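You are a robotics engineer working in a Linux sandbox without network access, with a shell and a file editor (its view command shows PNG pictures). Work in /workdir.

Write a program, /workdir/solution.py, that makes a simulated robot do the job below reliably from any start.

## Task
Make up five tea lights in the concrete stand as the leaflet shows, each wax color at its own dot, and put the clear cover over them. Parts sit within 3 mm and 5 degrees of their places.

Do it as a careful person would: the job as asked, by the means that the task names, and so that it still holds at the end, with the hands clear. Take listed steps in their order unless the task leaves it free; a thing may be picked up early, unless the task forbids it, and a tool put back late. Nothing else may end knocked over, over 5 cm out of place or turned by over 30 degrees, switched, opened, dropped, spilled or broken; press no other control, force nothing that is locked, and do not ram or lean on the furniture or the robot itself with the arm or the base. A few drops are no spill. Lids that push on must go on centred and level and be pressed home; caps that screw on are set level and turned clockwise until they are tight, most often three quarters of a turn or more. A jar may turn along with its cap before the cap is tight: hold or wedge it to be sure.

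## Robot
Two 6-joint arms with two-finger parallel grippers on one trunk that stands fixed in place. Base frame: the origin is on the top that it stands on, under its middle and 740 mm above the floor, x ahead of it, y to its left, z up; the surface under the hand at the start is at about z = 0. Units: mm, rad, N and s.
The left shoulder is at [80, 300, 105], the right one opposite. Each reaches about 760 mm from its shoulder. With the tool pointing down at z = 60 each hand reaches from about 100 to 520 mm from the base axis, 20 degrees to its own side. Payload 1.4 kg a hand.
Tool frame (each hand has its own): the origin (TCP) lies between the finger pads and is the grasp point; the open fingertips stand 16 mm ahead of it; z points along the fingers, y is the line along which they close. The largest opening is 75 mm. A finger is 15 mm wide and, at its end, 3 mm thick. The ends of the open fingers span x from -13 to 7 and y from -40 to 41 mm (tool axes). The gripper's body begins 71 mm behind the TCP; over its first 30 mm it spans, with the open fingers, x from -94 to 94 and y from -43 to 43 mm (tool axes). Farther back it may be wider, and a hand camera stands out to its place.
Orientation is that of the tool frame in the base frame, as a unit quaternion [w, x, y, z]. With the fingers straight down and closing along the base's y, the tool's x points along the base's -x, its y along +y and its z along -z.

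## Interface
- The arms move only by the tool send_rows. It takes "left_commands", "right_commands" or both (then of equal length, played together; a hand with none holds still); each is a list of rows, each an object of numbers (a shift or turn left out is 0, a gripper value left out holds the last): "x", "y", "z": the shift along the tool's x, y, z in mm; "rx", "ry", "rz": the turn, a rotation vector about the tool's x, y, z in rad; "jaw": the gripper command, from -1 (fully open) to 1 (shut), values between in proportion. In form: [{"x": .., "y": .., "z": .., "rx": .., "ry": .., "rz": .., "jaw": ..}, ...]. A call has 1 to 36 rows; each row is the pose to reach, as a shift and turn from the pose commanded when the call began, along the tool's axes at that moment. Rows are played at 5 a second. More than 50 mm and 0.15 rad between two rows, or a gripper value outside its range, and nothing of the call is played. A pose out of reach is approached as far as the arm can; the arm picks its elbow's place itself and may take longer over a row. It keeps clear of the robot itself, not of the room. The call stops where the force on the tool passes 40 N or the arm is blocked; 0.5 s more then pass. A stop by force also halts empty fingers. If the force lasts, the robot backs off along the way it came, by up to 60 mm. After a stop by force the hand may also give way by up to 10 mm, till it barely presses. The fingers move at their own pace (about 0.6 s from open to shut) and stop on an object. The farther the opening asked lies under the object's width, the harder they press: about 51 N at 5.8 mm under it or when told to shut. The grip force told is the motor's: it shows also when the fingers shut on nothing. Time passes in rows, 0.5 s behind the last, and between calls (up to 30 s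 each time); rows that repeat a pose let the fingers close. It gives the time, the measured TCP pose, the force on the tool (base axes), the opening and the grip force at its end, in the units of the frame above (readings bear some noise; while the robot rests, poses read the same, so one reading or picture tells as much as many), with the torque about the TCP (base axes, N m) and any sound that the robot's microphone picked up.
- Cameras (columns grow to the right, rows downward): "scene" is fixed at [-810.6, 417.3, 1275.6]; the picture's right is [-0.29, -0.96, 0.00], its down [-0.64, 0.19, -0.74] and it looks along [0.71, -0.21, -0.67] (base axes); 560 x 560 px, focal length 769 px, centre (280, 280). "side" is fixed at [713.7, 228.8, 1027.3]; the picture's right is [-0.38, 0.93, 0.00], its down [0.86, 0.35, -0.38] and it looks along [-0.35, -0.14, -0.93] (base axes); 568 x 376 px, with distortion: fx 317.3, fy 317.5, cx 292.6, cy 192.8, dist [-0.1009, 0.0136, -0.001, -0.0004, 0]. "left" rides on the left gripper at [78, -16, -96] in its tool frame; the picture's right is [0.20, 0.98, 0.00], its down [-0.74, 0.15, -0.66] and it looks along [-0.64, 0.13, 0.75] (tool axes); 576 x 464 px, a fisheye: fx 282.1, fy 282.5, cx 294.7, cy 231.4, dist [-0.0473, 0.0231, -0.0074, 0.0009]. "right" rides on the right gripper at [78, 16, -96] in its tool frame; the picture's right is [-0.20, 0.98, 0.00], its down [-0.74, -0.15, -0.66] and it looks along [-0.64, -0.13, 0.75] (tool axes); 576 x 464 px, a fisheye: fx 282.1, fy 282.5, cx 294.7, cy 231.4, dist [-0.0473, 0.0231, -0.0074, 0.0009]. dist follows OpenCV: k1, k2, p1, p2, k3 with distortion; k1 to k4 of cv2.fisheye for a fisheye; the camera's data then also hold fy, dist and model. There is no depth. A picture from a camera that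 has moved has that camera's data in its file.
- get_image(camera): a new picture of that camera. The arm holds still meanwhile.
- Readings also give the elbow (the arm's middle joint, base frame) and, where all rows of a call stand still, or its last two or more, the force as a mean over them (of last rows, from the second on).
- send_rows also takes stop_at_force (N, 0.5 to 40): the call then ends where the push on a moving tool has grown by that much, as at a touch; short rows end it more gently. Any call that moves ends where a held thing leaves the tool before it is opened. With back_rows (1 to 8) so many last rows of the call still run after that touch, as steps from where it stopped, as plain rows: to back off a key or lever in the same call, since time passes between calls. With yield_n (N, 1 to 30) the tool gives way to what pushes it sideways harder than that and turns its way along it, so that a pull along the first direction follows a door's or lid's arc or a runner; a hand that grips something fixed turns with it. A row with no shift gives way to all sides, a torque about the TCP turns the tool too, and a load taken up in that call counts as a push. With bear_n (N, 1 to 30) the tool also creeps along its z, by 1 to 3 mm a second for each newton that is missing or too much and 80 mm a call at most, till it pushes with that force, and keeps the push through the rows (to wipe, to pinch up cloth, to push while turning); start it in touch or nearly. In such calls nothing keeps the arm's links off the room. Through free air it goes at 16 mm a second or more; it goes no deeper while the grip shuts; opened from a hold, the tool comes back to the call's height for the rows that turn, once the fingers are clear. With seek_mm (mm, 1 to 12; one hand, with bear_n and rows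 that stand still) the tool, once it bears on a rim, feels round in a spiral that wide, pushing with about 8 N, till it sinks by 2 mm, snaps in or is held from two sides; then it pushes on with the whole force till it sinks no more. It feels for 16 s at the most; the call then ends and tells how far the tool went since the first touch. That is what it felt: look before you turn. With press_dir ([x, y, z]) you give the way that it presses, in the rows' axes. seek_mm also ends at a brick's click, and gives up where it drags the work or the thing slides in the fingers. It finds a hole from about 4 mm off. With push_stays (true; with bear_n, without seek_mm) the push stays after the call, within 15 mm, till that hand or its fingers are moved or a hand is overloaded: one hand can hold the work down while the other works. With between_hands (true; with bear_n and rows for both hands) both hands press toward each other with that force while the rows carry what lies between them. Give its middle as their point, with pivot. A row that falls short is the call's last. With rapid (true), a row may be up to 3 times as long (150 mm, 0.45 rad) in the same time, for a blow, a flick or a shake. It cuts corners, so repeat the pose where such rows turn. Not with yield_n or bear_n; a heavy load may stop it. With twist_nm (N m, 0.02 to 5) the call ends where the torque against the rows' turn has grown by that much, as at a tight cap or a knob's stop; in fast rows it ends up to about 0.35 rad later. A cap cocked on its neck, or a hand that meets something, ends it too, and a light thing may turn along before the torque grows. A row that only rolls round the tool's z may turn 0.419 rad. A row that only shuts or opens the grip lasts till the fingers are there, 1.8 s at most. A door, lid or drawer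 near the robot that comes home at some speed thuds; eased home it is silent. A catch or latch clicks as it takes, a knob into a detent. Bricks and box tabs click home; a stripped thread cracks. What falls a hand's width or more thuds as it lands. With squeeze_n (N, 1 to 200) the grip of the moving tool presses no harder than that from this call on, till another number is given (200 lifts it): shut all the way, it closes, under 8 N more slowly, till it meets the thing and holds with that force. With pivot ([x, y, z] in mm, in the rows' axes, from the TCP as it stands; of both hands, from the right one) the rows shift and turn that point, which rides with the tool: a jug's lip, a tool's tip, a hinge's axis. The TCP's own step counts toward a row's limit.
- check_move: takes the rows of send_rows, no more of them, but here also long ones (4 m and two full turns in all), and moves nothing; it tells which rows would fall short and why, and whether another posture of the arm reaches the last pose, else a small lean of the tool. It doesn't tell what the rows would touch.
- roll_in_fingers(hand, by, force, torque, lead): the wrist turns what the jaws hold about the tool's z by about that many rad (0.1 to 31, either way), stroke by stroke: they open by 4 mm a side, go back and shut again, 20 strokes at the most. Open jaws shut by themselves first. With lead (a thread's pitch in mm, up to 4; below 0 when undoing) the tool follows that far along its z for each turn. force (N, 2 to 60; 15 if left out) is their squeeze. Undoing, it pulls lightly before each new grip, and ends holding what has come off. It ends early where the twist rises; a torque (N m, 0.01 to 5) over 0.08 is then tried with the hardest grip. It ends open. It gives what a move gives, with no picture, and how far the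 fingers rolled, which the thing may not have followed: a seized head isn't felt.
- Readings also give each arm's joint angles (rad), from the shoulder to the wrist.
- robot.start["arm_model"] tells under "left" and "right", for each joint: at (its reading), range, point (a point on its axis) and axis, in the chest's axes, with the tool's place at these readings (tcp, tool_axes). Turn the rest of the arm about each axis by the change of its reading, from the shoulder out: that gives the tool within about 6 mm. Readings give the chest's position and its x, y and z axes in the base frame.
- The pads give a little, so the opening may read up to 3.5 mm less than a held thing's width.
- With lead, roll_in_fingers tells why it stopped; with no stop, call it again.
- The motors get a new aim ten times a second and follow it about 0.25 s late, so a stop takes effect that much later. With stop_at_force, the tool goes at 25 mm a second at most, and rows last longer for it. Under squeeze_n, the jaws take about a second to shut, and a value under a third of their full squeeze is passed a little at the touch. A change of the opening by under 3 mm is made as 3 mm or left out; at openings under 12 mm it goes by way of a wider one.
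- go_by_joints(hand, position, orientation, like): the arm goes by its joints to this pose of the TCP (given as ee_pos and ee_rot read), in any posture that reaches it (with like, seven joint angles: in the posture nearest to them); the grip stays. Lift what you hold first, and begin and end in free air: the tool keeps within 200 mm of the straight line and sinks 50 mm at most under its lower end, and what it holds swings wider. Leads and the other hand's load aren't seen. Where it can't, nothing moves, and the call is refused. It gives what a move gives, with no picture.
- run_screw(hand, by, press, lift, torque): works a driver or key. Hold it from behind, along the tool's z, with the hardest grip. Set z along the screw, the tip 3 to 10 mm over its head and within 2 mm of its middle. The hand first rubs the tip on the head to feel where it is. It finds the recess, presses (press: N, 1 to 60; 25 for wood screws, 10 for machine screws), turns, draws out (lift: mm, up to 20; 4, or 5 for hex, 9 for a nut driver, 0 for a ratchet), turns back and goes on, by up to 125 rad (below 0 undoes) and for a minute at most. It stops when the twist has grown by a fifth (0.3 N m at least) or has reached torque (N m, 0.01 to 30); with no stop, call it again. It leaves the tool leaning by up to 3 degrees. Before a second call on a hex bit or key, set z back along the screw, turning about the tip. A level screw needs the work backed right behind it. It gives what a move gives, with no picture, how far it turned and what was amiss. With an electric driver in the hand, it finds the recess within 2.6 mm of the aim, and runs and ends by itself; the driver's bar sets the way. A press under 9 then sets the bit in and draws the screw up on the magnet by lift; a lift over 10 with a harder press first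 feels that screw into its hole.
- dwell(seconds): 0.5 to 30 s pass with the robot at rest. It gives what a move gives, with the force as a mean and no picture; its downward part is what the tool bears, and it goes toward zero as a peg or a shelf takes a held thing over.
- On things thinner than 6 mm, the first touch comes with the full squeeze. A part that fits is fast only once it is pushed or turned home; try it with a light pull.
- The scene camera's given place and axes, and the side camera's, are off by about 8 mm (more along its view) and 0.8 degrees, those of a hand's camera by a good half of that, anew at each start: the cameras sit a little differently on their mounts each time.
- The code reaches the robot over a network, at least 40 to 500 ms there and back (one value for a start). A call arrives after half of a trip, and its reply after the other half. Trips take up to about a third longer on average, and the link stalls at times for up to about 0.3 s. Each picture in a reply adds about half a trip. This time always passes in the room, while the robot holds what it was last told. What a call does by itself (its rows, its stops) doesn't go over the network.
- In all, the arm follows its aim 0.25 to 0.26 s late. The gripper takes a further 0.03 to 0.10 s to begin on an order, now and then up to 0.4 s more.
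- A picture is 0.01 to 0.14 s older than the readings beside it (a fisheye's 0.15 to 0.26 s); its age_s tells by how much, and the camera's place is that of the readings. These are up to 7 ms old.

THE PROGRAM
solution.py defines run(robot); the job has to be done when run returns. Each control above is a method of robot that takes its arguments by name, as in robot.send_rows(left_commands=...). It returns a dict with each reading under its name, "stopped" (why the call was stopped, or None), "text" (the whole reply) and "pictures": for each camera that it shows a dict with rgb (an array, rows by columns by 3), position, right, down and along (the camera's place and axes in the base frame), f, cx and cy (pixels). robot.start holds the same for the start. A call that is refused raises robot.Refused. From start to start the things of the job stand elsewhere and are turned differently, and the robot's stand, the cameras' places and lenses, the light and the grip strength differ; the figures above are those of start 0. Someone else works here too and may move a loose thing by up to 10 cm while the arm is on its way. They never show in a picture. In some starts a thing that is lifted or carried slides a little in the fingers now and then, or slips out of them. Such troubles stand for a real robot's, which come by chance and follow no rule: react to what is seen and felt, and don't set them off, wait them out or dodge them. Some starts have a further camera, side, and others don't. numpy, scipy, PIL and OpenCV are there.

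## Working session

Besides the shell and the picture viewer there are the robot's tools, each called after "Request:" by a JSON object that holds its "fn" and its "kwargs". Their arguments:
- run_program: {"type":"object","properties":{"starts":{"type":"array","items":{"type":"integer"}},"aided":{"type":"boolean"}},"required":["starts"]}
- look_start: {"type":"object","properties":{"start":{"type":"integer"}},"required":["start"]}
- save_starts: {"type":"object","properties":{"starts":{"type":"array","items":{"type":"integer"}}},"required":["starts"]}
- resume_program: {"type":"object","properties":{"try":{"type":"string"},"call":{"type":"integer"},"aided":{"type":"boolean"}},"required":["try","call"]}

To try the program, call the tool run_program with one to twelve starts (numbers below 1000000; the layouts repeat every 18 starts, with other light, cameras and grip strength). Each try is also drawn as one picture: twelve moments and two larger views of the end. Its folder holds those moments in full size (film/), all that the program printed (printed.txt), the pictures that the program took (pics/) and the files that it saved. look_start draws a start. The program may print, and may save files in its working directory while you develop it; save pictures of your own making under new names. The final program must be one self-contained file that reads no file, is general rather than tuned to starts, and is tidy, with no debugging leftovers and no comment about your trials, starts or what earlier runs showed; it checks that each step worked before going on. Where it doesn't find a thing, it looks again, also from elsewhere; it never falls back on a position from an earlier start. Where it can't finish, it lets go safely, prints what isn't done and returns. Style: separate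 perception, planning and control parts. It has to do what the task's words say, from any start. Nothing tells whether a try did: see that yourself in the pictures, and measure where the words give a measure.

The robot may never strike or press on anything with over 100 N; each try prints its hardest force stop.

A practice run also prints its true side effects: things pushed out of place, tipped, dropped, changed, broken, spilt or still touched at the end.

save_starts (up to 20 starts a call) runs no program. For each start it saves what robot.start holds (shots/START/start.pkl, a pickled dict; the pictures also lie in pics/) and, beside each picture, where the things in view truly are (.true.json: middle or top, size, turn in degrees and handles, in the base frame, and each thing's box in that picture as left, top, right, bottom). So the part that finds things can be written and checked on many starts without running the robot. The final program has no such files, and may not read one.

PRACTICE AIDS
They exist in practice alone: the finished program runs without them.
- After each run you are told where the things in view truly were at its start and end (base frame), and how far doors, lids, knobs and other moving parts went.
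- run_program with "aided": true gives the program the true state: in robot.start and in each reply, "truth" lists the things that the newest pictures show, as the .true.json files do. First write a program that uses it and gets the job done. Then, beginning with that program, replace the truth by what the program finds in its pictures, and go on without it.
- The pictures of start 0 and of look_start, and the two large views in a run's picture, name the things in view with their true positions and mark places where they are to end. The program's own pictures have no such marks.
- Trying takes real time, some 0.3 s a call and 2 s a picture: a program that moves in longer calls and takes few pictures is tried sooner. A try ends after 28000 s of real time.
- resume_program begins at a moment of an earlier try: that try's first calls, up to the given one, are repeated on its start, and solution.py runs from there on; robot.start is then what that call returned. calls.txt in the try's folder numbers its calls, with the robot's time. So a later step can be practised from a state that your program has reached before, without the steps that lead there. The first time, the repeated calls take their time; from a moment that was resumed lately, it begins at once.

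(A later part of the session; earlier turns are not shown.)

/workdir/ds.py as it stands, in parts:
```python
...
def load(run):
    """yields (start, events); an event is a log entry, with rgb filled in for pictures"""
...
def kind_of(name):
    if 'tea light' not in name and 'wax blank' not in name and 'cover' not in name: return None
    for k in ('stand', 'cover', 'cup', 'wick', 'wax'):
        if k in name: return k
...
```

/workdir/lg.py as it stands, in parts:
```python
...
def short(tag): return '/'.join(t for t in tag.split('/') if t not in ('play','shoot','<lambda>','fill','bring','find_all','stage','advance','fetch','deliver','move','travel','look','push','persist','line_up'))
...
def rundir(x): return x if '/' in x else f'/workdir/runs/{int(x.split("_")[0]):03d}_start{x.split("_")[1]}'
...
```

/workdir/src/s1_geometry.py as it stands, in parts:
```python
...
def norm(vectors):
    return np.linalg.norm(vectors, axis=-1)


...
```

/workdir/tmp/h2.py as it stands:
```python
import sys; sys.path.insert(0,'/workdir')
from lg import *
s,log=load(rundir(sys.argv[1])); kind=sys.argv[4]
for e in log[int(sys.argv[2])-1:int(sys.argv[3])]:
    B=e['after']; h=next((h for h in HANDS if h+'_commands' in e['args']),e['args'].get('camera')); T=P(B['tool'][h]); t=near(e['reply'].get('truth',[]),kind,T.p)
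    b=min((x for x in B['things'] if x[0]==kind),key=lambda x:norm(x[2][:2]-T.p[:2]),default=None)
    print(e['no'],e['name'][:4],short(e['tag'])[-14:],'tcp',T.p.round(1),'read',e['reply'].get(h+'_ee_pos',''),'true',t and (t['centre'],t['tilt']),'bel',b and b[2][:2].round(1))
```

Request:
{"fn": "run_program", "kwargs": {"starts": [163,164,165,166,167,168,169,170,171,172,173,174], "aided": true}}

```text
start 163: the program ran to its end; ended at 1162 s after 538 calls; force stops 0; side effects: none; picture: runs/033_start163/film.png
truly, at the start (base frame, mm): concrete tea light stand middle [311.0, -53.0, 9.0], turned 180.0 degrees; tea light cup middle [647.0, -128.0, 11.0], turned 113.0 degrees; tea light cup middle [639.0, 158.0, 11.0], turned 10.0 degrees; tea light cup middle [752.0, -117.0, 11.0], turned 171.0 degrees; tea light cup middle [513.0, -6.0, 11.0], turned 101.0 degrees; tea light cup middle [417.0, 51.0, 11.0], turned -103.0 degrees; tea light wick middle [565.0, 48.0, 16.0], turned 77.0 degrees; tea light wick middle [325.0, 225.0, 16.0], turned 53.0 degrees; tea light wick middle [616.0, 34.0, 16.0], turned -117.0 degrees; tea light wick middle [222.0, 107.0, 16.0], turned -125.0 degrees; tea light wick middle [268.0, -216.0, 16.0], turned 169.0 degrees; pink wax blank middle [232.0, 194.0, 10.0], turned -55.0 degrees; yellow wax blank middle [230.0, 55.0, 10.0], turned -147.0 degrees; green wax blank middle [135.0, -105.0, 10.0], turned -70.0 degrees; blue wax blank middle [329.0, 127.0, 10.0], turned 133.0 degrees; purple wax blank middle [105.0, 61.0, 10.0], turned -63.0 degrees
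truly, at the end (base frame, mm): concrete tea light stand middle [311.0, -53.0, 9.0], turned 180.0 degrees; tea light cup middle [311.0, -53.0, 21.0], turned 161.0 degrees; tea light cup middle [359.0, -53.0, 21.0], turned -72.0 degrees; tea light cup middle [407.0, -54.0, 21.0], turned -114.0 degrees; tea light cup middle [214.0, -52.0, 21.0], turned -70.0 degrees; tea light cup middle [263.0, -52.0, 21.0], turned 28.0 degrees; tea light wick middle [310.0, -52.0, 28.0], turned 53.0 degrees; tea light wick middle [358.0, -54.0, 28.0], turned 125.0 degrees; tea light wick middle [408.0, -53.0, 28.0], turned 65.0 degrees; tea light wick middle [262.0, -52.0, 28.0], turned 151.0 degrees; tea light wick middle [215.0, -52.0, 28.0], turned -94.0 degrees; pink wax blank middle [408.0, -54.0, 23.0], turned -68.0 degrees; yellow wax blank middle [359.0, -53.0, 23.0], turned 117.0 degrees; green wax blank middle [311.0, -53.0, 23.0], turned 2.0 degrees; blue wax blank middle [263.0, -52.0, 23.0], turned 24.0 degrees; purple wax blank middle [214.0, -53.0, 23.0], turned -123.0 degrees
#50 Setback: the cup isn't seen where it was.
#86 Setback: the cup has slid in the fingers.
#199 Setback: the cup has slid in the fingers.
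#309 Setback: the wick has slid in the fingers.
#315 Setback: the wick has slid in the fingers.
#514 top 3.8 0.5
#537 felt 49.9
#538 [538 calls 1200s cpu 93s 274MB vm]

start 164: the program ran to its end; ended at 1005 s after 460 calls; force stops 0; side effects: none; picture: runs/033_start164/film.png
truly, at the start (base frame, mm): concrete tea light stand middle [389.0, 176.0, 9.0], turned -136.0 degrees; tea light cup middle [640.0, 392.0, 11.0], turned -82.0 degrees; tea light cup middle [339.0, 343.0, 11.0], turned 24.0 degrees; tea light cup middle [686.0, 288.0, 11.0], turned -132.0 degrees; tea light cup middle [416.0, 311.0, 11.0], turned -20.0 degrees; tea light cup middle [440.0, 501.0, 11.0], turned -42.0 degrees; tea light wick middle [336.0, 274.0, 16.0], turned 134.0 degrees; tea light wick middle [605.0, 196.0, 16.0], turned 3.0 degrees; tea light wick middle [281.0, 172.0, 16.0], turned 179.0 degrees; tea light wick middle [252.0, 298.0, 16.0], turned 3.0 degrees; tea light wick middle [184.0, 9.0, 16.0], turned -173.0 degrees; pink wax blank middle [217.0, 245.0, 10.0], turned 141.0 degrees; yellow wax blank middle [198.0, 86.0, 10.0], turned -162.0 degrees; green wax blank middle [295.0, -76.0, 10.0], turned 136.0 degrees; blue wax blank middle [250.0, -31.0, 10.0], turned 153.0 degrees; purple wax blank middle [168.0, -116.0, 10.0], turned 40.0 degrees
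truly, at the end (base frame, mm): concrete tea light stand middle [389.0, 176.0, 9.0], turned -136.0 degrees; tea light cup middle [423.0, 209.0, 21.0], turned -114.0 degrees; tea light cup middle [354.0, 142.0, 21.0], turned -26.0 degrees; tea light cup middle [458.0, 243.0, 21.0], turned 144.0 degrees; tea light cup middle [321.0, 109.0, 21.0], turned -83.0 degrees; tea light cup middle [389.0, 176.0, 21.0], turned -129.0 degrees; tea light wick middle [354.0, 142.0, 28.0], turned 86.0 degrees; tea light wick middle [320.0, 109.0, 28.0], turned 132.0 degrees; pink wax blank middle [458.0, 243.0, 23.0], turned -123.0 degrees; yellow wax blank middle [423.0, 209.0, 23.0], turned -114.0 degrees; green wax blank middle [388.0, 176.0, 23.0], turned 28.0 degrees; blue wax blank middle [354.0, 142.0, 23.0], turned 129.0 degrees; purple wax blank middle [321.0, 108.0, 23.0], turned 124.0 degrees; clear dust cover middle [389.0, 175.0, 29.0], turned -136.0 degrees; leaflet middle [539.0, -67.0, 133.0], turned -139.0 degrees
#96 Setback: the cup isn't seen where it was.
#402 swinging
#432 top 3.9 2.5
#434 top 4.0 0.5
#459 felt 51.0
#460 [460 calls 1048s cpu 71s 326MB vm]

start 165: the program ran to its end; ended at 796 s after 414 calls; force stops 0; side effects: none; picture: runs/033_start165/film.png
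truly, at the start (base frame, mm): concrete tea light stand middle [303.0, 215.0, 9.0], turned -87.0 degrees; tea light cup middle [176.0, 373.0, 11.0], turned 171.0 degrees; tea light cup middle [249.0, 660.0, 11.0], turned 48.0 degrees; tea light cup middle [432.0, 590.0, 11.0], turned 119.0 degrees; tea light cup middle [200.0, 79.0, 11.0], turned 174.0 degrees; tea light cup middle [322.0, 436.0, 11.0], turned -116.0 degrees; tea light wick middle [145.0, 92.0, 16.0], turned -35.0 degrees; tea light wick middle [403.0, 164.0, 16.0], turned 4.0 degrees; tea light wick middle [367.0, 30.0, 16.0], turned 141.0 degrees; tea light wick middle [214.0, 32.0, 16.0], turned 56.0 degrees; tea light wick middle [178.0, 305.0, 16.0], turned 143.0 degrees; pink wax blank middle [514.0, -8.0, 10.0], turned -80.0 degrees; yellow wax blank middle [462.0, -215.0, 10.0], turned -107.0 degrees; green wax blank middle [271.0, 39.0, 10.0], turned -77.0 degrees; blue wax blank middle [162.0, -23.0, 10.0], turned -72.0 degrees; purple wax blank middle [522.0, 214.0, 10.0], turned -91.0 degrees
truly, at the end (base frame, mm): concrete tea light stand middle [302.0, 215.0, 9.0], turned -87.0 degrees; tea light cup middle [305.0, 168.0, 21.0], turned 75.0 degrees; tea light cup middle [297.0, 311.0, 21.0], turned -24.0 degrees; tea light cup middle [299.0, 263.0, 21.0], turned -26.0 degrees; tea light cup middle [308.0, 120.0, 21.0], turned -174.0 degrees; tea light cup middle [302.0, 215.0, 21.0], turned -159.0 degrees; tea light wick middle [299.0, 263.0, 28.0], turned 14.0 degrees; tea light wick middle [301.0, 215.0, 28.0], turned 93.0 degrees; tea light wick middle [296.0, 311.0, 28.0], turned 129.0 degrees; pink wax blank middle [296.0, 311.0, 23.0], turned -8.0 degrees; yellow wax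 blank middle [298.0, 262.0, 23.0], turned 37.0 degrees; green wax blank middle [301.0, 215.0, 23.0], turned -65.0 degrees; blue wax blank middle [304.0, 168.0, 23.0], turned -36.0 degrees; purple wax blank middle [308.0, 119.0, 23.0], turned -7.0 degrees; clear dust cover middle [303.0, 215.0, 29.0], turned 93.0 degrees
#388 top 3.7 0.0
#413 felt 50.4
#414 [414 calls 908s cpu 70s 596MB vm]

start 166: the program ran to its end; ended at 1061 s after 466 calls; force stops 0; side effects: none; picture: runs/033_start166/film.png
truly, at the start (base frame, mm): concrete tea light stand middle [399.0, 169.0, 9.0], turned -136.0 degrees; tea light cup middle [298.0, 224.0, 11.0], turned 110.0 degrees; tea light cup middle [558.0, 317.0, 11.0], turned -143.0 degrees; tea light cup middle [648.0, 525.0, 11.0], turned 84.0 degrees; tea light cup middle [754.0, 239.0, 11.0], turned -99.0 degrees; tea light cup middle [660.0, 225.0, 11.0], turned 66.0 degrees; tea light wick middle [620.0, 268.0, 16.0], turned -74.0 degrees; tea light wick middle [248.0, -120.0, 16.0], turned 127.0 degrees; tea light wick middle [254.0, 292.0, 16.0], turned -17.0 degrees; tea light wick middle [212.0, -69.0, 16.0], turned 165.0 degrees; pink wax blank middle [478.0, 36.0, 10.0], turned 5.0 degrees; yellow wax blank middle [258.0, -181.0, 10.0], turned -56.0 degrees; green wax blank middle [175.0, 70.0, 10.0], turned 122.0 degrees; blue wax blank middle [367.0, 324.0, 10.0], turned 65.0 degrees; purple wax blank middle [261.0, -31.0, 10.0], turned -19.0 degrees; clear dust cover middle [452.0, 114.0, 21.0], turned -135.0 degrees
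truly, at the end (base frame, mm): concrete tea light stand middle [399.0, 169.0, 9.0], turned -136.0 degrees; tea light cup middle [330.0, 102.0, 21.0], turned 73.0 degrees; tea light cup middle [364.0, 136.0, 21.0], turned 75.0 degrees; tea light cup middle [467.0, 236.0, 21.0], turned 108.0 degrees; tea light cup middle [434.0, 202.0, 21.0], turned 159.0 degrees; tea light cup middle [399.0, 169.0, 21.0], turned 66.0 degrees; tea light wick middle [330.0, 102.0, 28.0], turned -75.0 degrees; tea light wick middle [364.0, 136.0, 28.0], turned -49.0 degrees; pink wax blank middle [467.0, 235.0, 23.0], turned -127.0 degrees; yellow wax blank middle [434.0, 202.0, 23.0], turned -8.0 degrees; green wax blank middle [398.0, 169.0, 23.0], turned 103.0 degrees; blue wax blank middle [364.0, 136.0, 23.0], turned -36.0 degrees; purple wax blank middle [330.0, 103.0, 23.0], turned -55.0 degrees; clear dust cover middle [399.0, 168.0, 29.0], turned -136.0 degrees
#440 top 5.2 0.0
#465 felt 50.8
#466 [466 calls 1120s cpu 82s 436MB vm]

start 167: the program ran to its end; ended at 910 s after 453 calls; force stops 0; side effects: none; picture: runs/033_start167/film.png
truly, at the start (base frame, mm): concrete tea light stand middle [316.0, 163.0, 9.0], turned 48.0 degrees; tea light cup middle [640.0, 247.0, 11.0], turned 89.0 degrees; tea light cup middle [350.0, 343.0, 11.0], turned -108.0 degrees; tea light cup middle [401.0, 389.0, 11.0], turned 49.0 degrees; tea light cup middle [491.0, 445.0, 11.0], turned 166.0 degrees; tea light cup middle [552.0, 297.0, 11.0], turned 179.0 degrees; tea light wick middle [458.0, 100.0, 16.0], turned 99.0 degrees; tea light wick middle [295.0, 252.0, 16.0], turned -40.0 degrees; tea light wick middle [111.0, -17.0, 16.0], turned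 39.0 degrees; tea light wick middle [167.0, 3.0, 16.0], turned 154.0 degrees; pink wax blank middle [228.0, 256.0, 10.0], turned 148.0 degrees; yellow wax blank middle [126.0, 126.0, 10.0], turned 127.0 degrees; green wax blank middle [243.0, -91.0, 10.0], turned -142.0 degrees; blue wax blank middle [209.0, -33.0, 10.0], turned -95.0 degrees; purple wax blank middle [151.0, 50.0, 10.0], turned -53.0 degrees; clear dust cover middle [360.0, 86.0, 21.0], turned -135.0 degrees
truly, at the end (base frame, mm): concrete tea light stand middle [316.0, 163.0, 9.0], turned 48.0 degrees; tea light cup middle [380.0, 234.0, 21.0], turned 66.0 degrees; tea light cup middle [251.0, 92.0, 21.0], turned -172.0 degrees; tea light cup middle [283.0, 127.0, 21.0], turned -12.0 degrees; tea light cup middle [348.0, 198.0, 21.0], turned 67.0 degrees; tea light cup middle [316.0, 163.0, 21.0], turned 56.0 degrees; tea light wick middle [283.0, 127.0, 28.0], turned 172.0 degrees; tea light wick middle [251.0, 93.0, 28.0], turned -77.0 degrees; tea light wick middle [315.0, 163.0, 28.0], turned -158.0 degrees; pink wax blank middle [252.0, 92.0, 23.0], turned 64.0 degrees; yellow wax blank middle [283.0, 127.0, 23.0], turned 115.0 degrees; green wax blank middle [316.0, 162.0, 23.0], turned 86.0 degrees; blue wax blank middle [348.0, 199.0, 23.0], turned -167.0 degrees; purple wax blank middle [380.0, 234.0, 23.0], turned 115.0 degrees; clear dust cover middle [316.0, 162.0, 29.0], turned -132.0 degrees; leaflet middle [516.0, -21.0, 133.0], turned -135.0 degrees
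#429 top 3.4 0.5
#452 felt 50.1
#453 [453 calls 994s cpu 71s 282MB vm]

start 168: the program ran to its end; ended at 1217 s after 519 calls; force stops 0; side effects: none; picture: runs/033_start168/film.png
truly, at the start (base frame, mm): concrete tea light stand middle [410.0, -30.0, 9.0], turned 173.0 degrees; tea light cup middle [741.0, -58.0, 11.0], turned -179.0 degrees; tea light cup middle [633.0, 130.0, 11.0], turned 65.0 degrees; tea light cup middle [690.0, -187.0, 11.0], turned -142.0 degrees; tea light cup middle [476.0, 129.0, 11.0], turned -100.0 degrees; tea light cup middle [554.0, 120.0, 11.0], turned 160.0 degrees; tea light wick middle [380.0, 154.0, 16.0], turned -35.0 degrees; tea light wick middle [524.0, -113.0, 16.0], turned -154.0 degrees; tea light wick middle [261.0, -177.0, 16.0], turned -126.0 degrees; tea light wick middle [167.0, -46.0, 16.0], turned 47.0 degrees; tea light wick middle [271.0, -132.0, 16.0], turned 95.0 degrees; pink wax blank middle [239.0, -7.0, 10.0], turned -64.0 degrees; yellow wax blank middle [200.0, -147.0, 10.0], turned 173.0 degrees; green wax blank middle [112.0, -68.0, 10.0], turned -132.0 degrees; blue wax blank middle [299.0, 111.0, 10.0], turned -158.0 degrees; purple wax blank middle [372.0, 75.0, 10.0], turned -33.0 degrees
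truly, at the end (base frame, mm): concrete tea light stand middle [410.0, -30.0, 9.0], turned 173.0 degrees; tea light cup middle [362.0, -24.0, 21.0], turned 23.0 degrees; tea light cup middle [457.0, -35.0, 21.0], turned -104.0 degrees; tea light cup middle [409.0, -30.0, 21.0], turned 77.0 degrees; tea light cup middle [505.0, -41.0, 21.0], turned -110.0 degrees; tea light cup middle [314.0, -18.0, 21.0], turned -100.0 degrees; tea light wick middle [410.0, -29.0, 28.0], turned 61.0 degrees; tea light wick middle [506.0, -41.0, 28.0], turned -142.0 degrees; tea light wick middle [362.0, -23.0, 28.0], turned -43.0 degrees; tea light wick middle [314.0, -18.0, 28.0], turned -1.0 degrees; tea light wick middle [457.0, -36.0, 28.0], turned -25.0 degrees; pink wax blank middle [505.0, -41.0, 23.0], turned -76.0 degrees; yellow wax blank middle [457.0, -36.0, 23.0], turned -91.0 degrees; green wax blank middle [409.0, -30.0, 23.0], turned 97.0 degrees; blue wax blank middle [362.0, -23.0, 23.0], turned 94.0 degrees; purple wax blank middle [314.0, -18.0, 23.0], turned -141.0 degrees
#111 Setback: the cup isn't seen where it was.
#127 Setback: the cup isn't seen where it was.
#493 top 4.5 1.0
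#518 felt 50.9
#519 [519 calls 1208s cpu 94s 370MB vm]

start 169: the program ran to its end; ended at 1365 s after 600 calls; force stops 0; side effects: none; picture: runs/033_start169/film.png
truly, at the start (base frame, mm): concrete tea light stand middle [399.0, 181.0, 9.0], turned -138.0 degrees; tea light cup middle [452.0, 4.0, 11.0], turned -24.0 degrees; tea light cup middle [313.0, 377.0, 11.0], turned 85.0 degrees; tea light cup middle [752.0, 222.0, 11.0], turned 68.0 degrees; tea light cup middle [403.0, 302.0, 11.0], turned 87.0 degrees; tea light cup middle [552.0, 386.0, 11.0], turned -103.0 degrees; tea light wick middle [251.0, 270.0, 16.0], turned 157.0 degrees; tea light wick middle [224.0, 81.0, 16.0], turned 144.0 degrees; tea light wick middle [532.0, 106.0, 16.0], turned -134.0 degrees; tea light wick middle [335.0, -49.0, 16.0], turned 101.0 degrees; tea light wick middle [337.0, 277.0, 16.0], turned -173.0 degrees; pink wax blank middle [320.0, -101.0, 10.0], turned 53.0 degrees; yellow wax blank middle [229.0, -212.0, 10.0], turned 98.0 degrees; green wax blank middle [234.0, -30.0, 10.0], turned 109.0 degrees; blue wax blank middle [120.0, 154.0, 10.0], turned 25.0 degrees; purple wax blank middle [167.0, 46.0, 10.0], turned 17.0 degrees
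truly, at the end (base frame, mm): concrete tea light stand middle [397.0, 178.0, 9.0], turned -138.0 degrees; tea light cup middle [362.0, 146.0, 21.0], turned -142.0 degrees; tea light cup middle [397.0, 178.0, 21.0], turned 46.0 degrees; tea light cup middle [468.0, 242.0, 21.0], turned 31.0 degrees; tea light cup middle [326.0, 114.0, 21.0], turned 16.0 degrees; tea light cup middle [432.0, 211.0, 21.0], turned 126.0 degrees; tea light wick middle [397.0, 179.0, 28.0], turned 121.0 degrees; tea light wick middle [432.0, 212.0, 28.0], turned 119.0 degrees; tea light wick middle [467.0, 242.0, 28.0], turned 131.0 degrees; tea light wick middle [327.0, 114.0, 28.0], turned 102.0 degrees; pink wax blank middle [467.0, 242.0, 23.0], turned -58.0 degrees; yellow wax blank middle [432.0, 211.0, 23.0], turned 136.0 degrees; green wax blank middle [396.0, 179.0, 23.0], turned 85.0 degrees; blue wax blank middle [361.0, 146.0, 33.0], turned -7.0 degrees; purple wax blank middle [326.0, 114.0, 23.0], turned -19.0 degrees; clear dust cover middle [397.0, 177.0, 29.0], turned -138.0 degrees
#135 Setback: the cup has slid in the fingers.
#153 swinging
#375 The wax doesn't seem to sit well in its place.
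#417 The wax doesn't seem to sit well in its place.
#462 Setback: the wax isn't seen where it was.
#523 The wax doesn't seem to sit well in its place.
#538 top 4.9 4.0
#540 top 4.9 0.5
#558 Setback: the cover doesn't go right down.
#575 Setback: the cover doesn't go right down.
#599 felt 50.9
#600 Not confirmed: the wax at place 1 of the stand.
#600 [600 calls 1496s cpu 84s 339MB vm]

start 170: the program ran to its end; ended at 1121 s after 517 calls; force stops 0; side effects: none; picture: runs/033_start170/film.png
truly, at the start (base frame, mm): concrete tea light stand middle [333.0, -30.0, 9.0], turned -178.0 degrees; tea light cup middle [324.0, 89.0, 11.0], turned 18.0 degrees; tea light cup middle [556.0, -21.0, 11.0], turned 158.0 degrees; tea light cup middle [723.0, 102.0, 11.0], turned 151.0 degrees; tea light cup middle [557.0, 49.0, 11.0], turned 167.0 degrees; tea light cup middle [621.0, 28.0, 11.0], turned -91.0 degrees; tea light wick middle [273.0, 47.0, 16.0], turned 123.0 degrees; tea light wick middle [486.0, 63.0, 16.0], turned 37.0 degrees; tea light wick middle [266.0, -210.0, 16.0], turned -82.0 degrees; tea light wick middle [122.0, 41.0, 16.0], turned 142.0 degrees; tea light wick middle [459.0, -86.0, 16.0], turned 99.0 degrees; pink wax blank middle [29.0, -84.0, 10.0], turned 50.0 degrees; yellow wax blank middle [196.0, 195.0, 10.0], turned -112.0 degrees; green wax blank middle [98.0, -137.0, 10.0], turned 7.0 degrees; blue wax blank middle [111.0, -76.0, 10.0], turned -52.0 degrees; purple wax blank middle [178.0, 92.0, 10.0], turned -6.0 degrees
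truly, at the end (base frame, mm): concrete tea light stand middle [333.0, -30.0, 9.0], turned -178.0 degrees; tea light cup middle [236.0, -32.0, 21.0], turned -43.0 degrees; tea light cup middle [284.0, -31.0, 21.0], turned -145.0 degrees; tea light cup middle [381.0, -29.0, 21.0], turned 12.0 degrees; tea light cup middle [333.0, -30.0, 21.0], turned 146.0 degrees; tea light cup middle [429.0, -27.0, 21.0], turned 29.0 degrees; tea light wick middle [236.0, -32.0, 28.0], turned 63.0 degrees; tea light wick middle [332.0, -30.0, 28.0], turned -116.0 degrees; tea light wick middle [381.0, -30.0, 28.0], turned 14.0 degrees; tea light wick middle [429.0, -27.0, 28.0], turned -15.0 degrees; tea light wick middle [284.0, -31.0, 28.0], turned 51.0 degrees; pink wax blank middle [429.0, -27.0, 23.0], turned -25.0 degrees; yellow wax blank middle [380.0, -29.0, 23.0], turned -16.0 degrees; green wax blank middle [333.0, -30.0, 23.0], turned 79.0 degrees; blue wax blank middle [284.0, -31.0, 23.0], turned 8.0 degrees; purple wax blank middle [236.0, -32.0, 23.0], turned -77.0 degrees
#129 Setback: the fingers didn't close on the cup.
#145 swinging
#167 Setback: the cup isn't seen where it was.
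#487 top 4.3 1.0
#516 felt 49.8
#517 [517 calls 1160s cpu 93s 327MB vm]

start 171: the program ran to its end; ended at 863 s after 422 calls; force stops 0; side effects: none; picture: runs/033_start171/film.png
truly, at the start (base frame, mm): concrete tea light stand middle [425.0, 179.0, 9.0], turned -137.0 degrees; tea light cup middle [305.0, 317.0, 11.0], turned -132.0 degrees; tea light cup middle [667.0, 403.0, 11.0], turned 108.0 degrees; tea light cup middle [383.0, 404.0, 11.0], turned 58.0 degrees; tea light cup middle [403.0, 312.0, 11.0], turned 140.0 degrees; tea light cup middle [578.0, 311.0, 11.0], turned 83.0 degrees; tea light wick middle [533.0, 518.0, 16.0], turned -163.0 degrees; tea light wick middle [260.0, 166.0, 16.0], turned 72.0 degrees; tea light wick middle [209.0, 173.0, 16.0], turned 31.0 degrees; tea light wick middle [232.0, 214.0, 16.0], turned 2.0 degrees; tea light wick middle [327.0, -21.0, 16.0], turned -122.0 degrees; pink wax blank middle [232.0, -18.0, 10.0], turned -88.0 degrees; yellow wax blank middle [80.0, -83.0, 10.0], turned 172.0 degrees; green wax blank middle [275.0, -101.0, 10.0], turned -84.0 degrees; blue wax blank middle [323.0, -226.0, 10.0], turned -175.0 degrees; purple wax blank middle [349.0, 245.0, 10.0], turned 55.0 degrees
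truly, at the end (base frame, mm): concrete tea light stand middle [425.0, 179.0, 9.0], turned -137.0 degrees; tea light cup middle [390.0, 146.0, 21.0], turned 178.0 degrees; tea light cup middle [495.0, 245.0, 21.0], turned 169.0 degrees; tea light cup middle [460.0, 212.0, 21.0], turned 32.0 degrees; tea light cup middle [355.0, 113.0, 21.0], turned 78.0 degrees; tea light cup middle [425.0, 179.0, 21.0], turned -45.0 degrees; tea light wick middle [356.0, 114.0, 28.0], turned 45.0 degrees; tea light wick middle [389.0, 146.0, 28.0], turned -20.0 degrees; pink wax blank middle [494.0, 245.0, 23.0], turned 56.0 degrees; yellow wax blank middle [460.0, 213.0, 23.0], turned -8.0 degrees; green wax blank middle [425.0, 179.0, 23.0], turned 169.0 degrees; blue wax blank middle [390.0, 146.0, 23.0], turned -116.0 degrees; purple wax blank middle [356.0, 114.0, 23.0], turned -29.0 degrees; clear dust cover middle [425.0, 179.0, 29.0], turned -137.0 degrees
#396 top 3.4 2.0
#421 felt 50.8
#422 [422 calls 955s cpu 64s 349MB vm]

start 172: the program ran to its end; ended at 968 s after 439 calls; force stops 0; side effects: none; picture: runs/033_start172/film.png
truly, at the start (base frame, mm): concrete tea light stand middle [378.0, 222.0, 9.0], turned -136.0 degrees; tea light cup middle [397.0, 403.0, 11.0], turned -55.0 degrees; tea light cup middle [526.0, 332.0, 11.0], turned 18.0 degrees; tea light cup middle [603.0, 484.0, 11.0], turned 29.0 degrees; tea light cup middle [397.0, 517.0, 11.0], turned -90.0 degrees; tea light cup middle [659.0, 397.0, 11.0], turned -102.0 degrees; tea light wick middle [654.0, 199.0, 16.0], turned 175.0 degrees; tea light wick middle [492.0, 377.0, 16.0], turned 124.0 degrees; tea light wick middle [144.0, -58.0, 16.0], turned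 40.0 degrees; tea light wick middle [201.0, -67.0, 16.0], turned 55.0 degrees; tea light wick middle [145.0, 203.0, 16.0], turned 18.0 degrees; pink wax blank middle [217.0, 21.0, 10.0], turned 154.0 degrees; yellow wax blank middle [145.0, 5.0, 10.0], turned -46.0 degrees; green wax blank middle [325.0, -25.0, 10.0], turned -65.0 degrees; blue wax blank middle [319.0, 337.0, 10.0], turned -95.0 degrees; purple wax blank middle [89.0, 85.0, 10.0], turned -112.0 degrees
truly, at the end (base frame, mm): concrete tea light stand middle [378.0, 221.0, 9.0], turned -136.0 degrees; tea light cup middle [309.0, 155.0, 21.0], turned -115.0 degrees; tea light cup middle [343.0, 188.0, 21.0], turned -103.0 degrees; tea light cup middle [447.0, 288.0, 21.0], turned -5.0 degrees; tea light cup middle [377.0, 222.0, 21.0], turned -138.0 degrees; tea light cup middle [412.0, 255.0, 21.0], turned -137.0 degrees; tea light wick middle [308.0, 155.0, 28.0], turned 123.0 degrees; pink wax blank middle [447.0, 288.0, 23.0], turned -61.0 degrees; yellow wax blank middle [412.0, 254.0, 23.0], turned 98.0 degrees; green wax blank middle [377.0, 223.0, 23.0], turned -53.0 degrees; blue wax blank middle [342.0, 189.0, 23.0], turned 168.0 degrees; purple wax blank middle [309.0, 155.0, 23.0], turned -124.0 degrees; clear dust cover middle [377.0, 221.0, 29.0], turned 44.0 degrees; leaflet middle [533.0, -79.0, 133.0], turned -131.0 degrees
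#50 Setback: the cup isn't seen where it was.
#413 top 4.1 1.5
#438 felt 50.4
#439 [439 calls 1027s cpu 70s 351MB vm]

start 173: the program ran to its end; ended at 1234 s after 567 calls; force stops 0; side effects: none; picture: runs/033_start173/film.png
truly, at the start (base frame, mm): concrete tea light stand middle [397.0, -58.0, 9.0], turned -179.0 degrees; tea light cup middle [338.0, 21.0, 11.0], turned 87.0 degrees; tea light cup middle [447.0, 76.0, 11.0], turned -70.0 degrees; tea light cup middle [759.0, 96.0, 11.0], turned -120.0 degrees; tea light cup middle [766.0, -20.0, 11.0], turned -137.0 degrees; tea light cup middle [613.0, -63.0, 11.0], turned 24.0 degrees; tea light wick middle [693.0, -103.0, 16.0], turned 142.0 degrees; tea light wick middle [271.0, 57.0, 16.0], turned -169.0 degrees; tea light wick middle [675.0, 51.0, 16.0], turned 22.0 degrees; tea light wick middle [217.0, -163.0, 16.0], turned 51.0 degrees; tea light wick middle [209.0, -89.0, 16.0], turned 7.0 degrees; pink wax blank middle [182.0, -7.0, 10.0], turned 27.0 degrees; yellow wax blank middle [265.0, 188.0, 10.0], turned -31.0 degrees; green wax blank middle [158.0, -72.0, 10.0], turned -18.0 degrees; blue wax blank middle [594.0, 56.0, 10.0], turned 98.0 degrees; purple wax blank middle [76.0, -70.0, 10.0], turned 62.0 degrees
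truly, at the end (base frame, mm): concrete tea light stand middle [397.0, -58.0, 9.0], turned -179.0 degrees; tea light cup middle [493.0, -55.0, 21.0], turned 17.0 degrees; tea light cup middle [445.0, -56.0, 21.0], turned -51.0 degrees; tea light cup middle [348.0, -58.0, 21.0], turned -173.0 degrees; tea light cup middle [397.0, -57.0, 21.0], turned 103.0 degrees; tea light cup middle [301.0, -59.0, 21.0], turned -63.0 degrees; tea light wick middle [301.0, -60.0, 28.0], turned -109.0 degrees; tea light wick middle [348.0, -58.0, 28.0], turned 0.0 degrees; pink wax blank middle [492.0, -55.0, 23.0], turned 15.0 degrees; yellow wax blank middle [445.0, -56.0, 23.0], turned 66.0 degrees; green wax blank middle [397.0, -58.0, 23.0], turned -125.0 degrees; blue wax blank middle [349.0, -58.0, 23.0], turned 75.0 degrees; purple wax blank middle [300.0, -59.0, 23.0], turned 171.0 degrees; clear dust cover middle [397.0, -57.0, 29.0], turned -179.0 degrees; leaflet middle [427.0, -352.0, 133.0], turned 178.0 degrees
#97 Setback: the cup isn't seen where it was.
#162 Setback: the cup has slid in the fingers.
#197 Setback: the cup isn't in the fingers.
#358 Setback: the left arm was stopped on its way (it fell short).
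#539 top 4.1 0.0
#566 felt 51.2
#567 [567 calls 1243s cpu 94s 298MB vm]

start 174: the program ran to its end; ended at 887 s after 419 calls; force stops 0; side effects: none; picture: runs/033_start174/film.png
truly, at the start (base frame, mm): concrete tea light stand middle [347.0, 231.0, 9.0], turned -123.0 degrees; tea light cup middle [397.0, 137.0, 11.0], turned -40.0 degrees; tea light cup middle [496.0, 520.0, 11.0], turned -84.0 degrees; tea light cup middle [236.0, 308.0, 11.0], turned -10.0 degrees; tea light cup middle [273.0, 376.0, 11.0], turned 175.0 degrees; tea light cup middle [385.0, 501.0, 11.0], turned 85.0 degrees; tea light wick middle [616.0, 317.0, 16.0], turned 106.0 degrees; tea light wick middle [521.0, 311.0, 16.0], turned -12.0 degrees; tea light wick middle [186.0, 128.0, 16.0], turned 104.0 degrees; tea light wick middle [327.0, 88.0, 16.0], turned -91.0 degrees; tea light wick middle [89.0, 175.0, 16.0], turned 155.0 degrees; pink wax blank middle [229.0, 91.0, 10.0], turned 100.0 degrees; yellow wax blank middle [301.0, -41.0, 10.0], turned 15.0 degrees; green wax blank middle [184.0, 221.0, 10.0], turned -121.0 degrees; blue wax blank middle [136.0, 258.0, 10.0], turned -131.0 degrees; purple wax blank middle [195.0, -41.0, 10.0], turned -30.0 degrees
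truly, at the end (base frame, mm): concrete tea light stand middle [347.0, 231.0, 9.0], turned -123.0 degrees; tea light cup middle [294.0, 151.0, 21.0], turned -64.0 degrees; tea light cup middle [401.0, 311.0, 21.0], turned -123.0 degrees; tea light cup middle [320.0, 191.0, 21.0], turned -73.0 degrees; tea light cup middle [347.0, 231.0, 21.0], turned 149.0 degrees; tea light cup middle [373.0, 271.0, 21.0], turned 48.0 degrees; tea light wick middle [320.0, 192.0, 28.0], turned 116.0 degrees; tea light wick middle [293.0, 151.0, 28.0], turned -139.0 degrees; pink wax blank middle [401.0, 311.0, 23.0], turned -105.0 degrees; yellow wax blank middle [374.0, 271.0, 23.0], turned 123.0 degrees; green wax blank middle [346.0, 231.0, 23.0], turned 167.0 degrees; blue wax blank middle [320.0, 192.0, 23.0], turned 133.0 degrees; purple wax blank middle [294.0, 151.0, 23.0], turned -66.0 degrees; clear dust cover middle [347.0, 230.0, 29.0], turned 57.0 degrees; leaflet middle [561.0, -29.0, 133.0], turned -136.0 degrees
#130 Setback: the cup isn't seen where it was.
#393 top 4.3 5.0
#395 top 4.4 0.5
#418 felt 49.6
#419 [419 calls 976s cpu 68s 372MB vm]
```

```bash
cd /workdir && cat tmp/h1.py; python3 lg.py 33_169 | grep -n "wick\|put_in\|leave" | awk '{print}' | sed -n 1,0p; python3 - <<'E'
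import sys; sys.path.insert(0,'/workdir')
from lg import *
s,log=load(rundir('33_169')); last={}
for e in log:
    for t in e['reply'].get('truth',[]):
        k=kind_of(t['name']); c=np.array(t['centre'])
        if k in('cup','wick','wax') and norm(c[:2]-[362,146])<22 and c[2]<50:
            v=(tuple(c),t['tilt'])
            if k not in last or norm(np.array(last[k][0])-c)>1.1 or abs(last[k][1]-t['tilt'])>2:
                print(e['no'],short(e['tag'])[-26:],k,c,t['tilt']); last[k]=v
E
```

```text
import sys; sys.path.insert(0,'/workdir')
from lg import *
s,log=load(rundir(sys.argv[1])); pk=int(sys.argv[2]); last=None
for e in log:
    T=e['reply'].get('truth',[]); st=near(T,'stand',np.zeros(3))
    if not st or "after" not in e or e["no"]<60: continue
    S=on_table(*st['centre'][:2],np.radians(st['yaw'])); row=[]
    for t in T:
        k=kind_of(t['name']); l=S.local(t['centre'])
        if k in RADIUS and abs(l[1])<20 and round(l[0]/48)==pk and 15<l[2]<45: row.append(f"{k} {(l-[48*pk,0,0]).round()} t{t['tilt']}")
    B=e['after']; bs=[t for t in B['things'] if t[0]=='stand'][0]; BS=on_table(*bs[2]); 
    if abs(wrap(BS.yaw-S.yaw))>1.5: BS=BS@on_table(0,0,np.pi)
    bel=[f"{k} {(BS.local(P(p).p)[:2]-[48*pk,0]).round()} m{m}" for k,p,x,hi,m in B['seated'] if round(BS.local(P(p).p)[0]/48)==pk]
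    if row and (row,bel)!=last and int(sys.argv[3])<=e['no']<=int(sys.argv[4]): print(e['no'],short(e['tag'])[-18:],*row,'| bel',*bel)
    last=(row,bel)
58:58 l put_in/go 20 [  80.1 -173.9   21.4] tcp [343.6 131.8  70.7] p3 op 3.4 g 8.7 F [-1.2, 0.3, 1.0] 
82 put_in/glide cup [362. 150.  33.] 1
84 put_in/glide cup [364. 149.  34.] 0
86 put_in/glide cup [363. 149.  24.] 1
88 leave/release/grip cup [363. 149.  21.] 0
228 put_in/glide wick [368. 147.  43.] 37
232 put_in/glide cup [364. 149.  22.] 4
232 put_in/glide wick [367. 147.  33.] 37
234 put_in/glide cup [365. 148.  25.] 13
234 put_in/glide wick [368. 146.  33.] 37
236 put_in/glide cup [364. 149.  23.] 7
238 leave/release/grip cup [363. 149.  21.] 0
238 leave/release/grip wick [359. 150.  24.] 68
363 put_in/glide wick [360. 150.  22.] 79
363 put_in/glide wax [363. 150.  35.] 1
367 leave/release/grip wax [363. 150.  36.] 5
383 leave/withdraw wick [359. 151.  23.] 80
405 put_in/glide wick [360. 151.  22.] 78
405 put_in/glide wax [364. 150.  36.] 0
409 leave/release/grip wax [364. 150.  36.] 4
511 put_in/glide wax [364. 150.  35.] 0
515 leave/release/grip wax [364. 150.  36.] 3
553 put_cover wick [360. 152.  23.] 78
571 put_cover wick [360. 151.  22.] 80
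572 put_cover wax [363. 149.  36.] 4
588 put_cover cup [362. 147.  21.] 0
588 put_cover wick [361. 148.  19.] 94
588 put_cover wax [361. 147.  33.] 16
```

```bash
cd /workdir && python3 lg.py 33_169 214 242 | cut -c1-150; python3 tmp/h2.py 33_169 216 229 wick | cut -c1-170; python3 lg.py 33_169 -Z 221 223 225 227 229 233 235 237 240
```

```text
214 l leave/withdraw 5 [  1.1  -0.3 -16.4] tcp [329.5 122.   65.6] p4 op 13.1 g 0.0 F [-0.3, -1.0, -1.5] 
215    PIC leave/sees_seated
216 l pick/approach/go 25 [-24.  194.6  -7.2] tcp [525.7 109.5  62.1] p18 op 20.2 g 0.0 F [-10.8, 2.6, -4.2] 
217    PIC pick/approach/sight
218 l pick/approach/glide 13 [ 1.2  2.  13.9] tcp [529.3 110.2  51.5] p18 op 20.2 g 0.1 F [0.5, 0.2, -0.9] 
219    PIC pick/approach/sight
220 l pick/approach/glide 13 [ 1.2 -1.4 12.2] tcp [530.9 110.5  39.4] p18 op 20.2 g 0.2 F [-1.3, 0.4, 0.0] 
221    PIC pick/approach/sight
222 l pick/grasp/close_on/grip 6 [0. 0. 0.] tcp [530.3 109.9  39.7] p18 op 1.4 g 8.0 F [-0.8, 0.1, 0.3] 
223    PIC pick/sight
224 l pick/take_up/withdraw 10 [-14.2   0.7 -51.5] tcp [530.3 109.8  92.8] p19 op 1.4 g 7.4 F [-2.9, 0.3, -0.5] 
225    PIC pick/take_up
226 l put_in/go 22 [165.1 -36.8 -44.3] tcp [362.  153.2  87.7] p19 op 1.4 g 7.8 F [2.1, -1.3, 0.6] 
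227    PIC put_in/sight
228 l put_in/glide 13 [ 7.5 -0.6 22.8] tcp [359.5 152.6  63.6] p18 op 1.4 g 7.2 F [-1.7, 0.3, -1.5] 
229    PIC put_in/sight
230 l put_in/glide 13 [-0.5 -0.6 -0.3] tcp [359.7 152.2  63.4] p18 op 1.4 g 7.4 F [-1.4, 0.1, -0.7] 
231    PIC put_in/sight
232 l put_in/glide 13 [ 2.9  0.5 10.4] tcp [359.2 152.5  53.4] p18 op 1.4 g 7.3 F [-1.5, 0.7, -0.5] 
233    PIC put_in/sight
234 l put_in/glide 13 [-0.3 -0.  -0. ] tcp [360.2 152.3  52.7] p18 op 1.4 g 7.4 F [0.2, -0.3, -0.1] 
235    PIC put_in/sight
236 l put_in/glide 13 [0.3 0.8 0. ] tcp [359.6 152.1  53.1] p18 op 1.4 g 7.5 F [-0.4, 0.2, 0.0] 
237    PIC put_in/sight
238 l leave/release/grip 2 [0. 0. 0.] tcp [359.8 153.   53.4] p18 op 13.4 g 0.0 F [-0.4, -0.4, -0.1] 
239 l leave/withdraw 5 [ -1.8  -0.4 -15.4] tcp [358.1 153.5  65.7] p18 op 13.4 g 0.1 F [-0.1, -0.4, -1.5] 
240    PIC leave/sees_seated
241 l leave/sees_seated/go 6 [  9.  -15.6  -8.3] tcp [343.1 143.9  72.9] p18 op 75.0 g 0.2 F [2.1, -0.8, 0.4] 
242 l leave/sees_seated/glide 13 [-1.6  0.7  1.6] tcp [343.3 144.   72.9] p18 op 75.0 g 0.1 F [-0.4, 0.3, -0.4] 
216 send ck/approach/go tcp [525.7 109.5  62.1] read [526.0, 112.5, 60.2] true ([532.0, 106.0, 16.0], 0) bel [534.4 107.4]
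217 get_ approach/sight tcp [525.  108.7  61.7] read  true ([532.0, 106.0, 16.0], 0) bel [534.4 107.4]
218 send approach/glide tcp [529.3 110.2  51.5] read [529.7, 113.0, 49.8] true ([532.0, 106.0, 16.0], 0) bel [534.4 107.4]
219 get_ approach/sight tcp [529.4 111.5  51.2] read  true ([532.0, 106.0, 16.0], 0) bel [534.4 107.5]
220 send approach/glide tcp [530.9 110.5  39.4] read [530.6, 111.4, 37.8] true ([532.0, 106.0, 16.0], 0) bel [534.4 107.5]
221 get_ approach/sight tcp [530.5 110.2  39.3] read  true ([532.0, 106.0, 16.0], 0) bel [534.4 107.5]
222 send /close_on/grip tcp [530.3 109.9  39.7] read [530.4, 111.2, 38.2] true ([532.0, 107.0, 16.0], 0) bel [534.4 107.5]
223 get_ pick/sight tcp [530.3 109.9  39.7] read  true ([532.0, 107.0, 16.0], 0) bel [337.3 -47.6]
224 send ke_up/withdraw tcp [530.3 109.8  92.8] read [530.6, 112.1, 90.9] true ([531.0, 107.0, 68.0], 1) bel [337.3 -47.6]
225 get_ pick/take_up tcp [528.9 109.7  92.3] read  true ([531.0, 107.0, 68.0], 1) bel [337.3 -47.6]
226 send put_in/go tcp [362.  153.2  87.7] read [361.9, 155.1, 84.9] true ([370.0, 147.0, 67.0], 38) bel [226.5  82.6]
227 get_ put_in/sight tcp [361.7 153.4  87.4] read  true ([370.0, 147.0, 67.0], 38) bel [226.5  82.6]
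228 send put_in/glide tcp [359.5 152.6  63.6] read [359.4, 154.8, 61.1] true ([368.0, 147.0, 43.0], 37) bel [226.5  82.6]
229 get_ put_in/sight tcp [359.5 153.3  63.4] read  true ([368.0, 147.0, 43.0], 37) bel [226.6  82.6]
```

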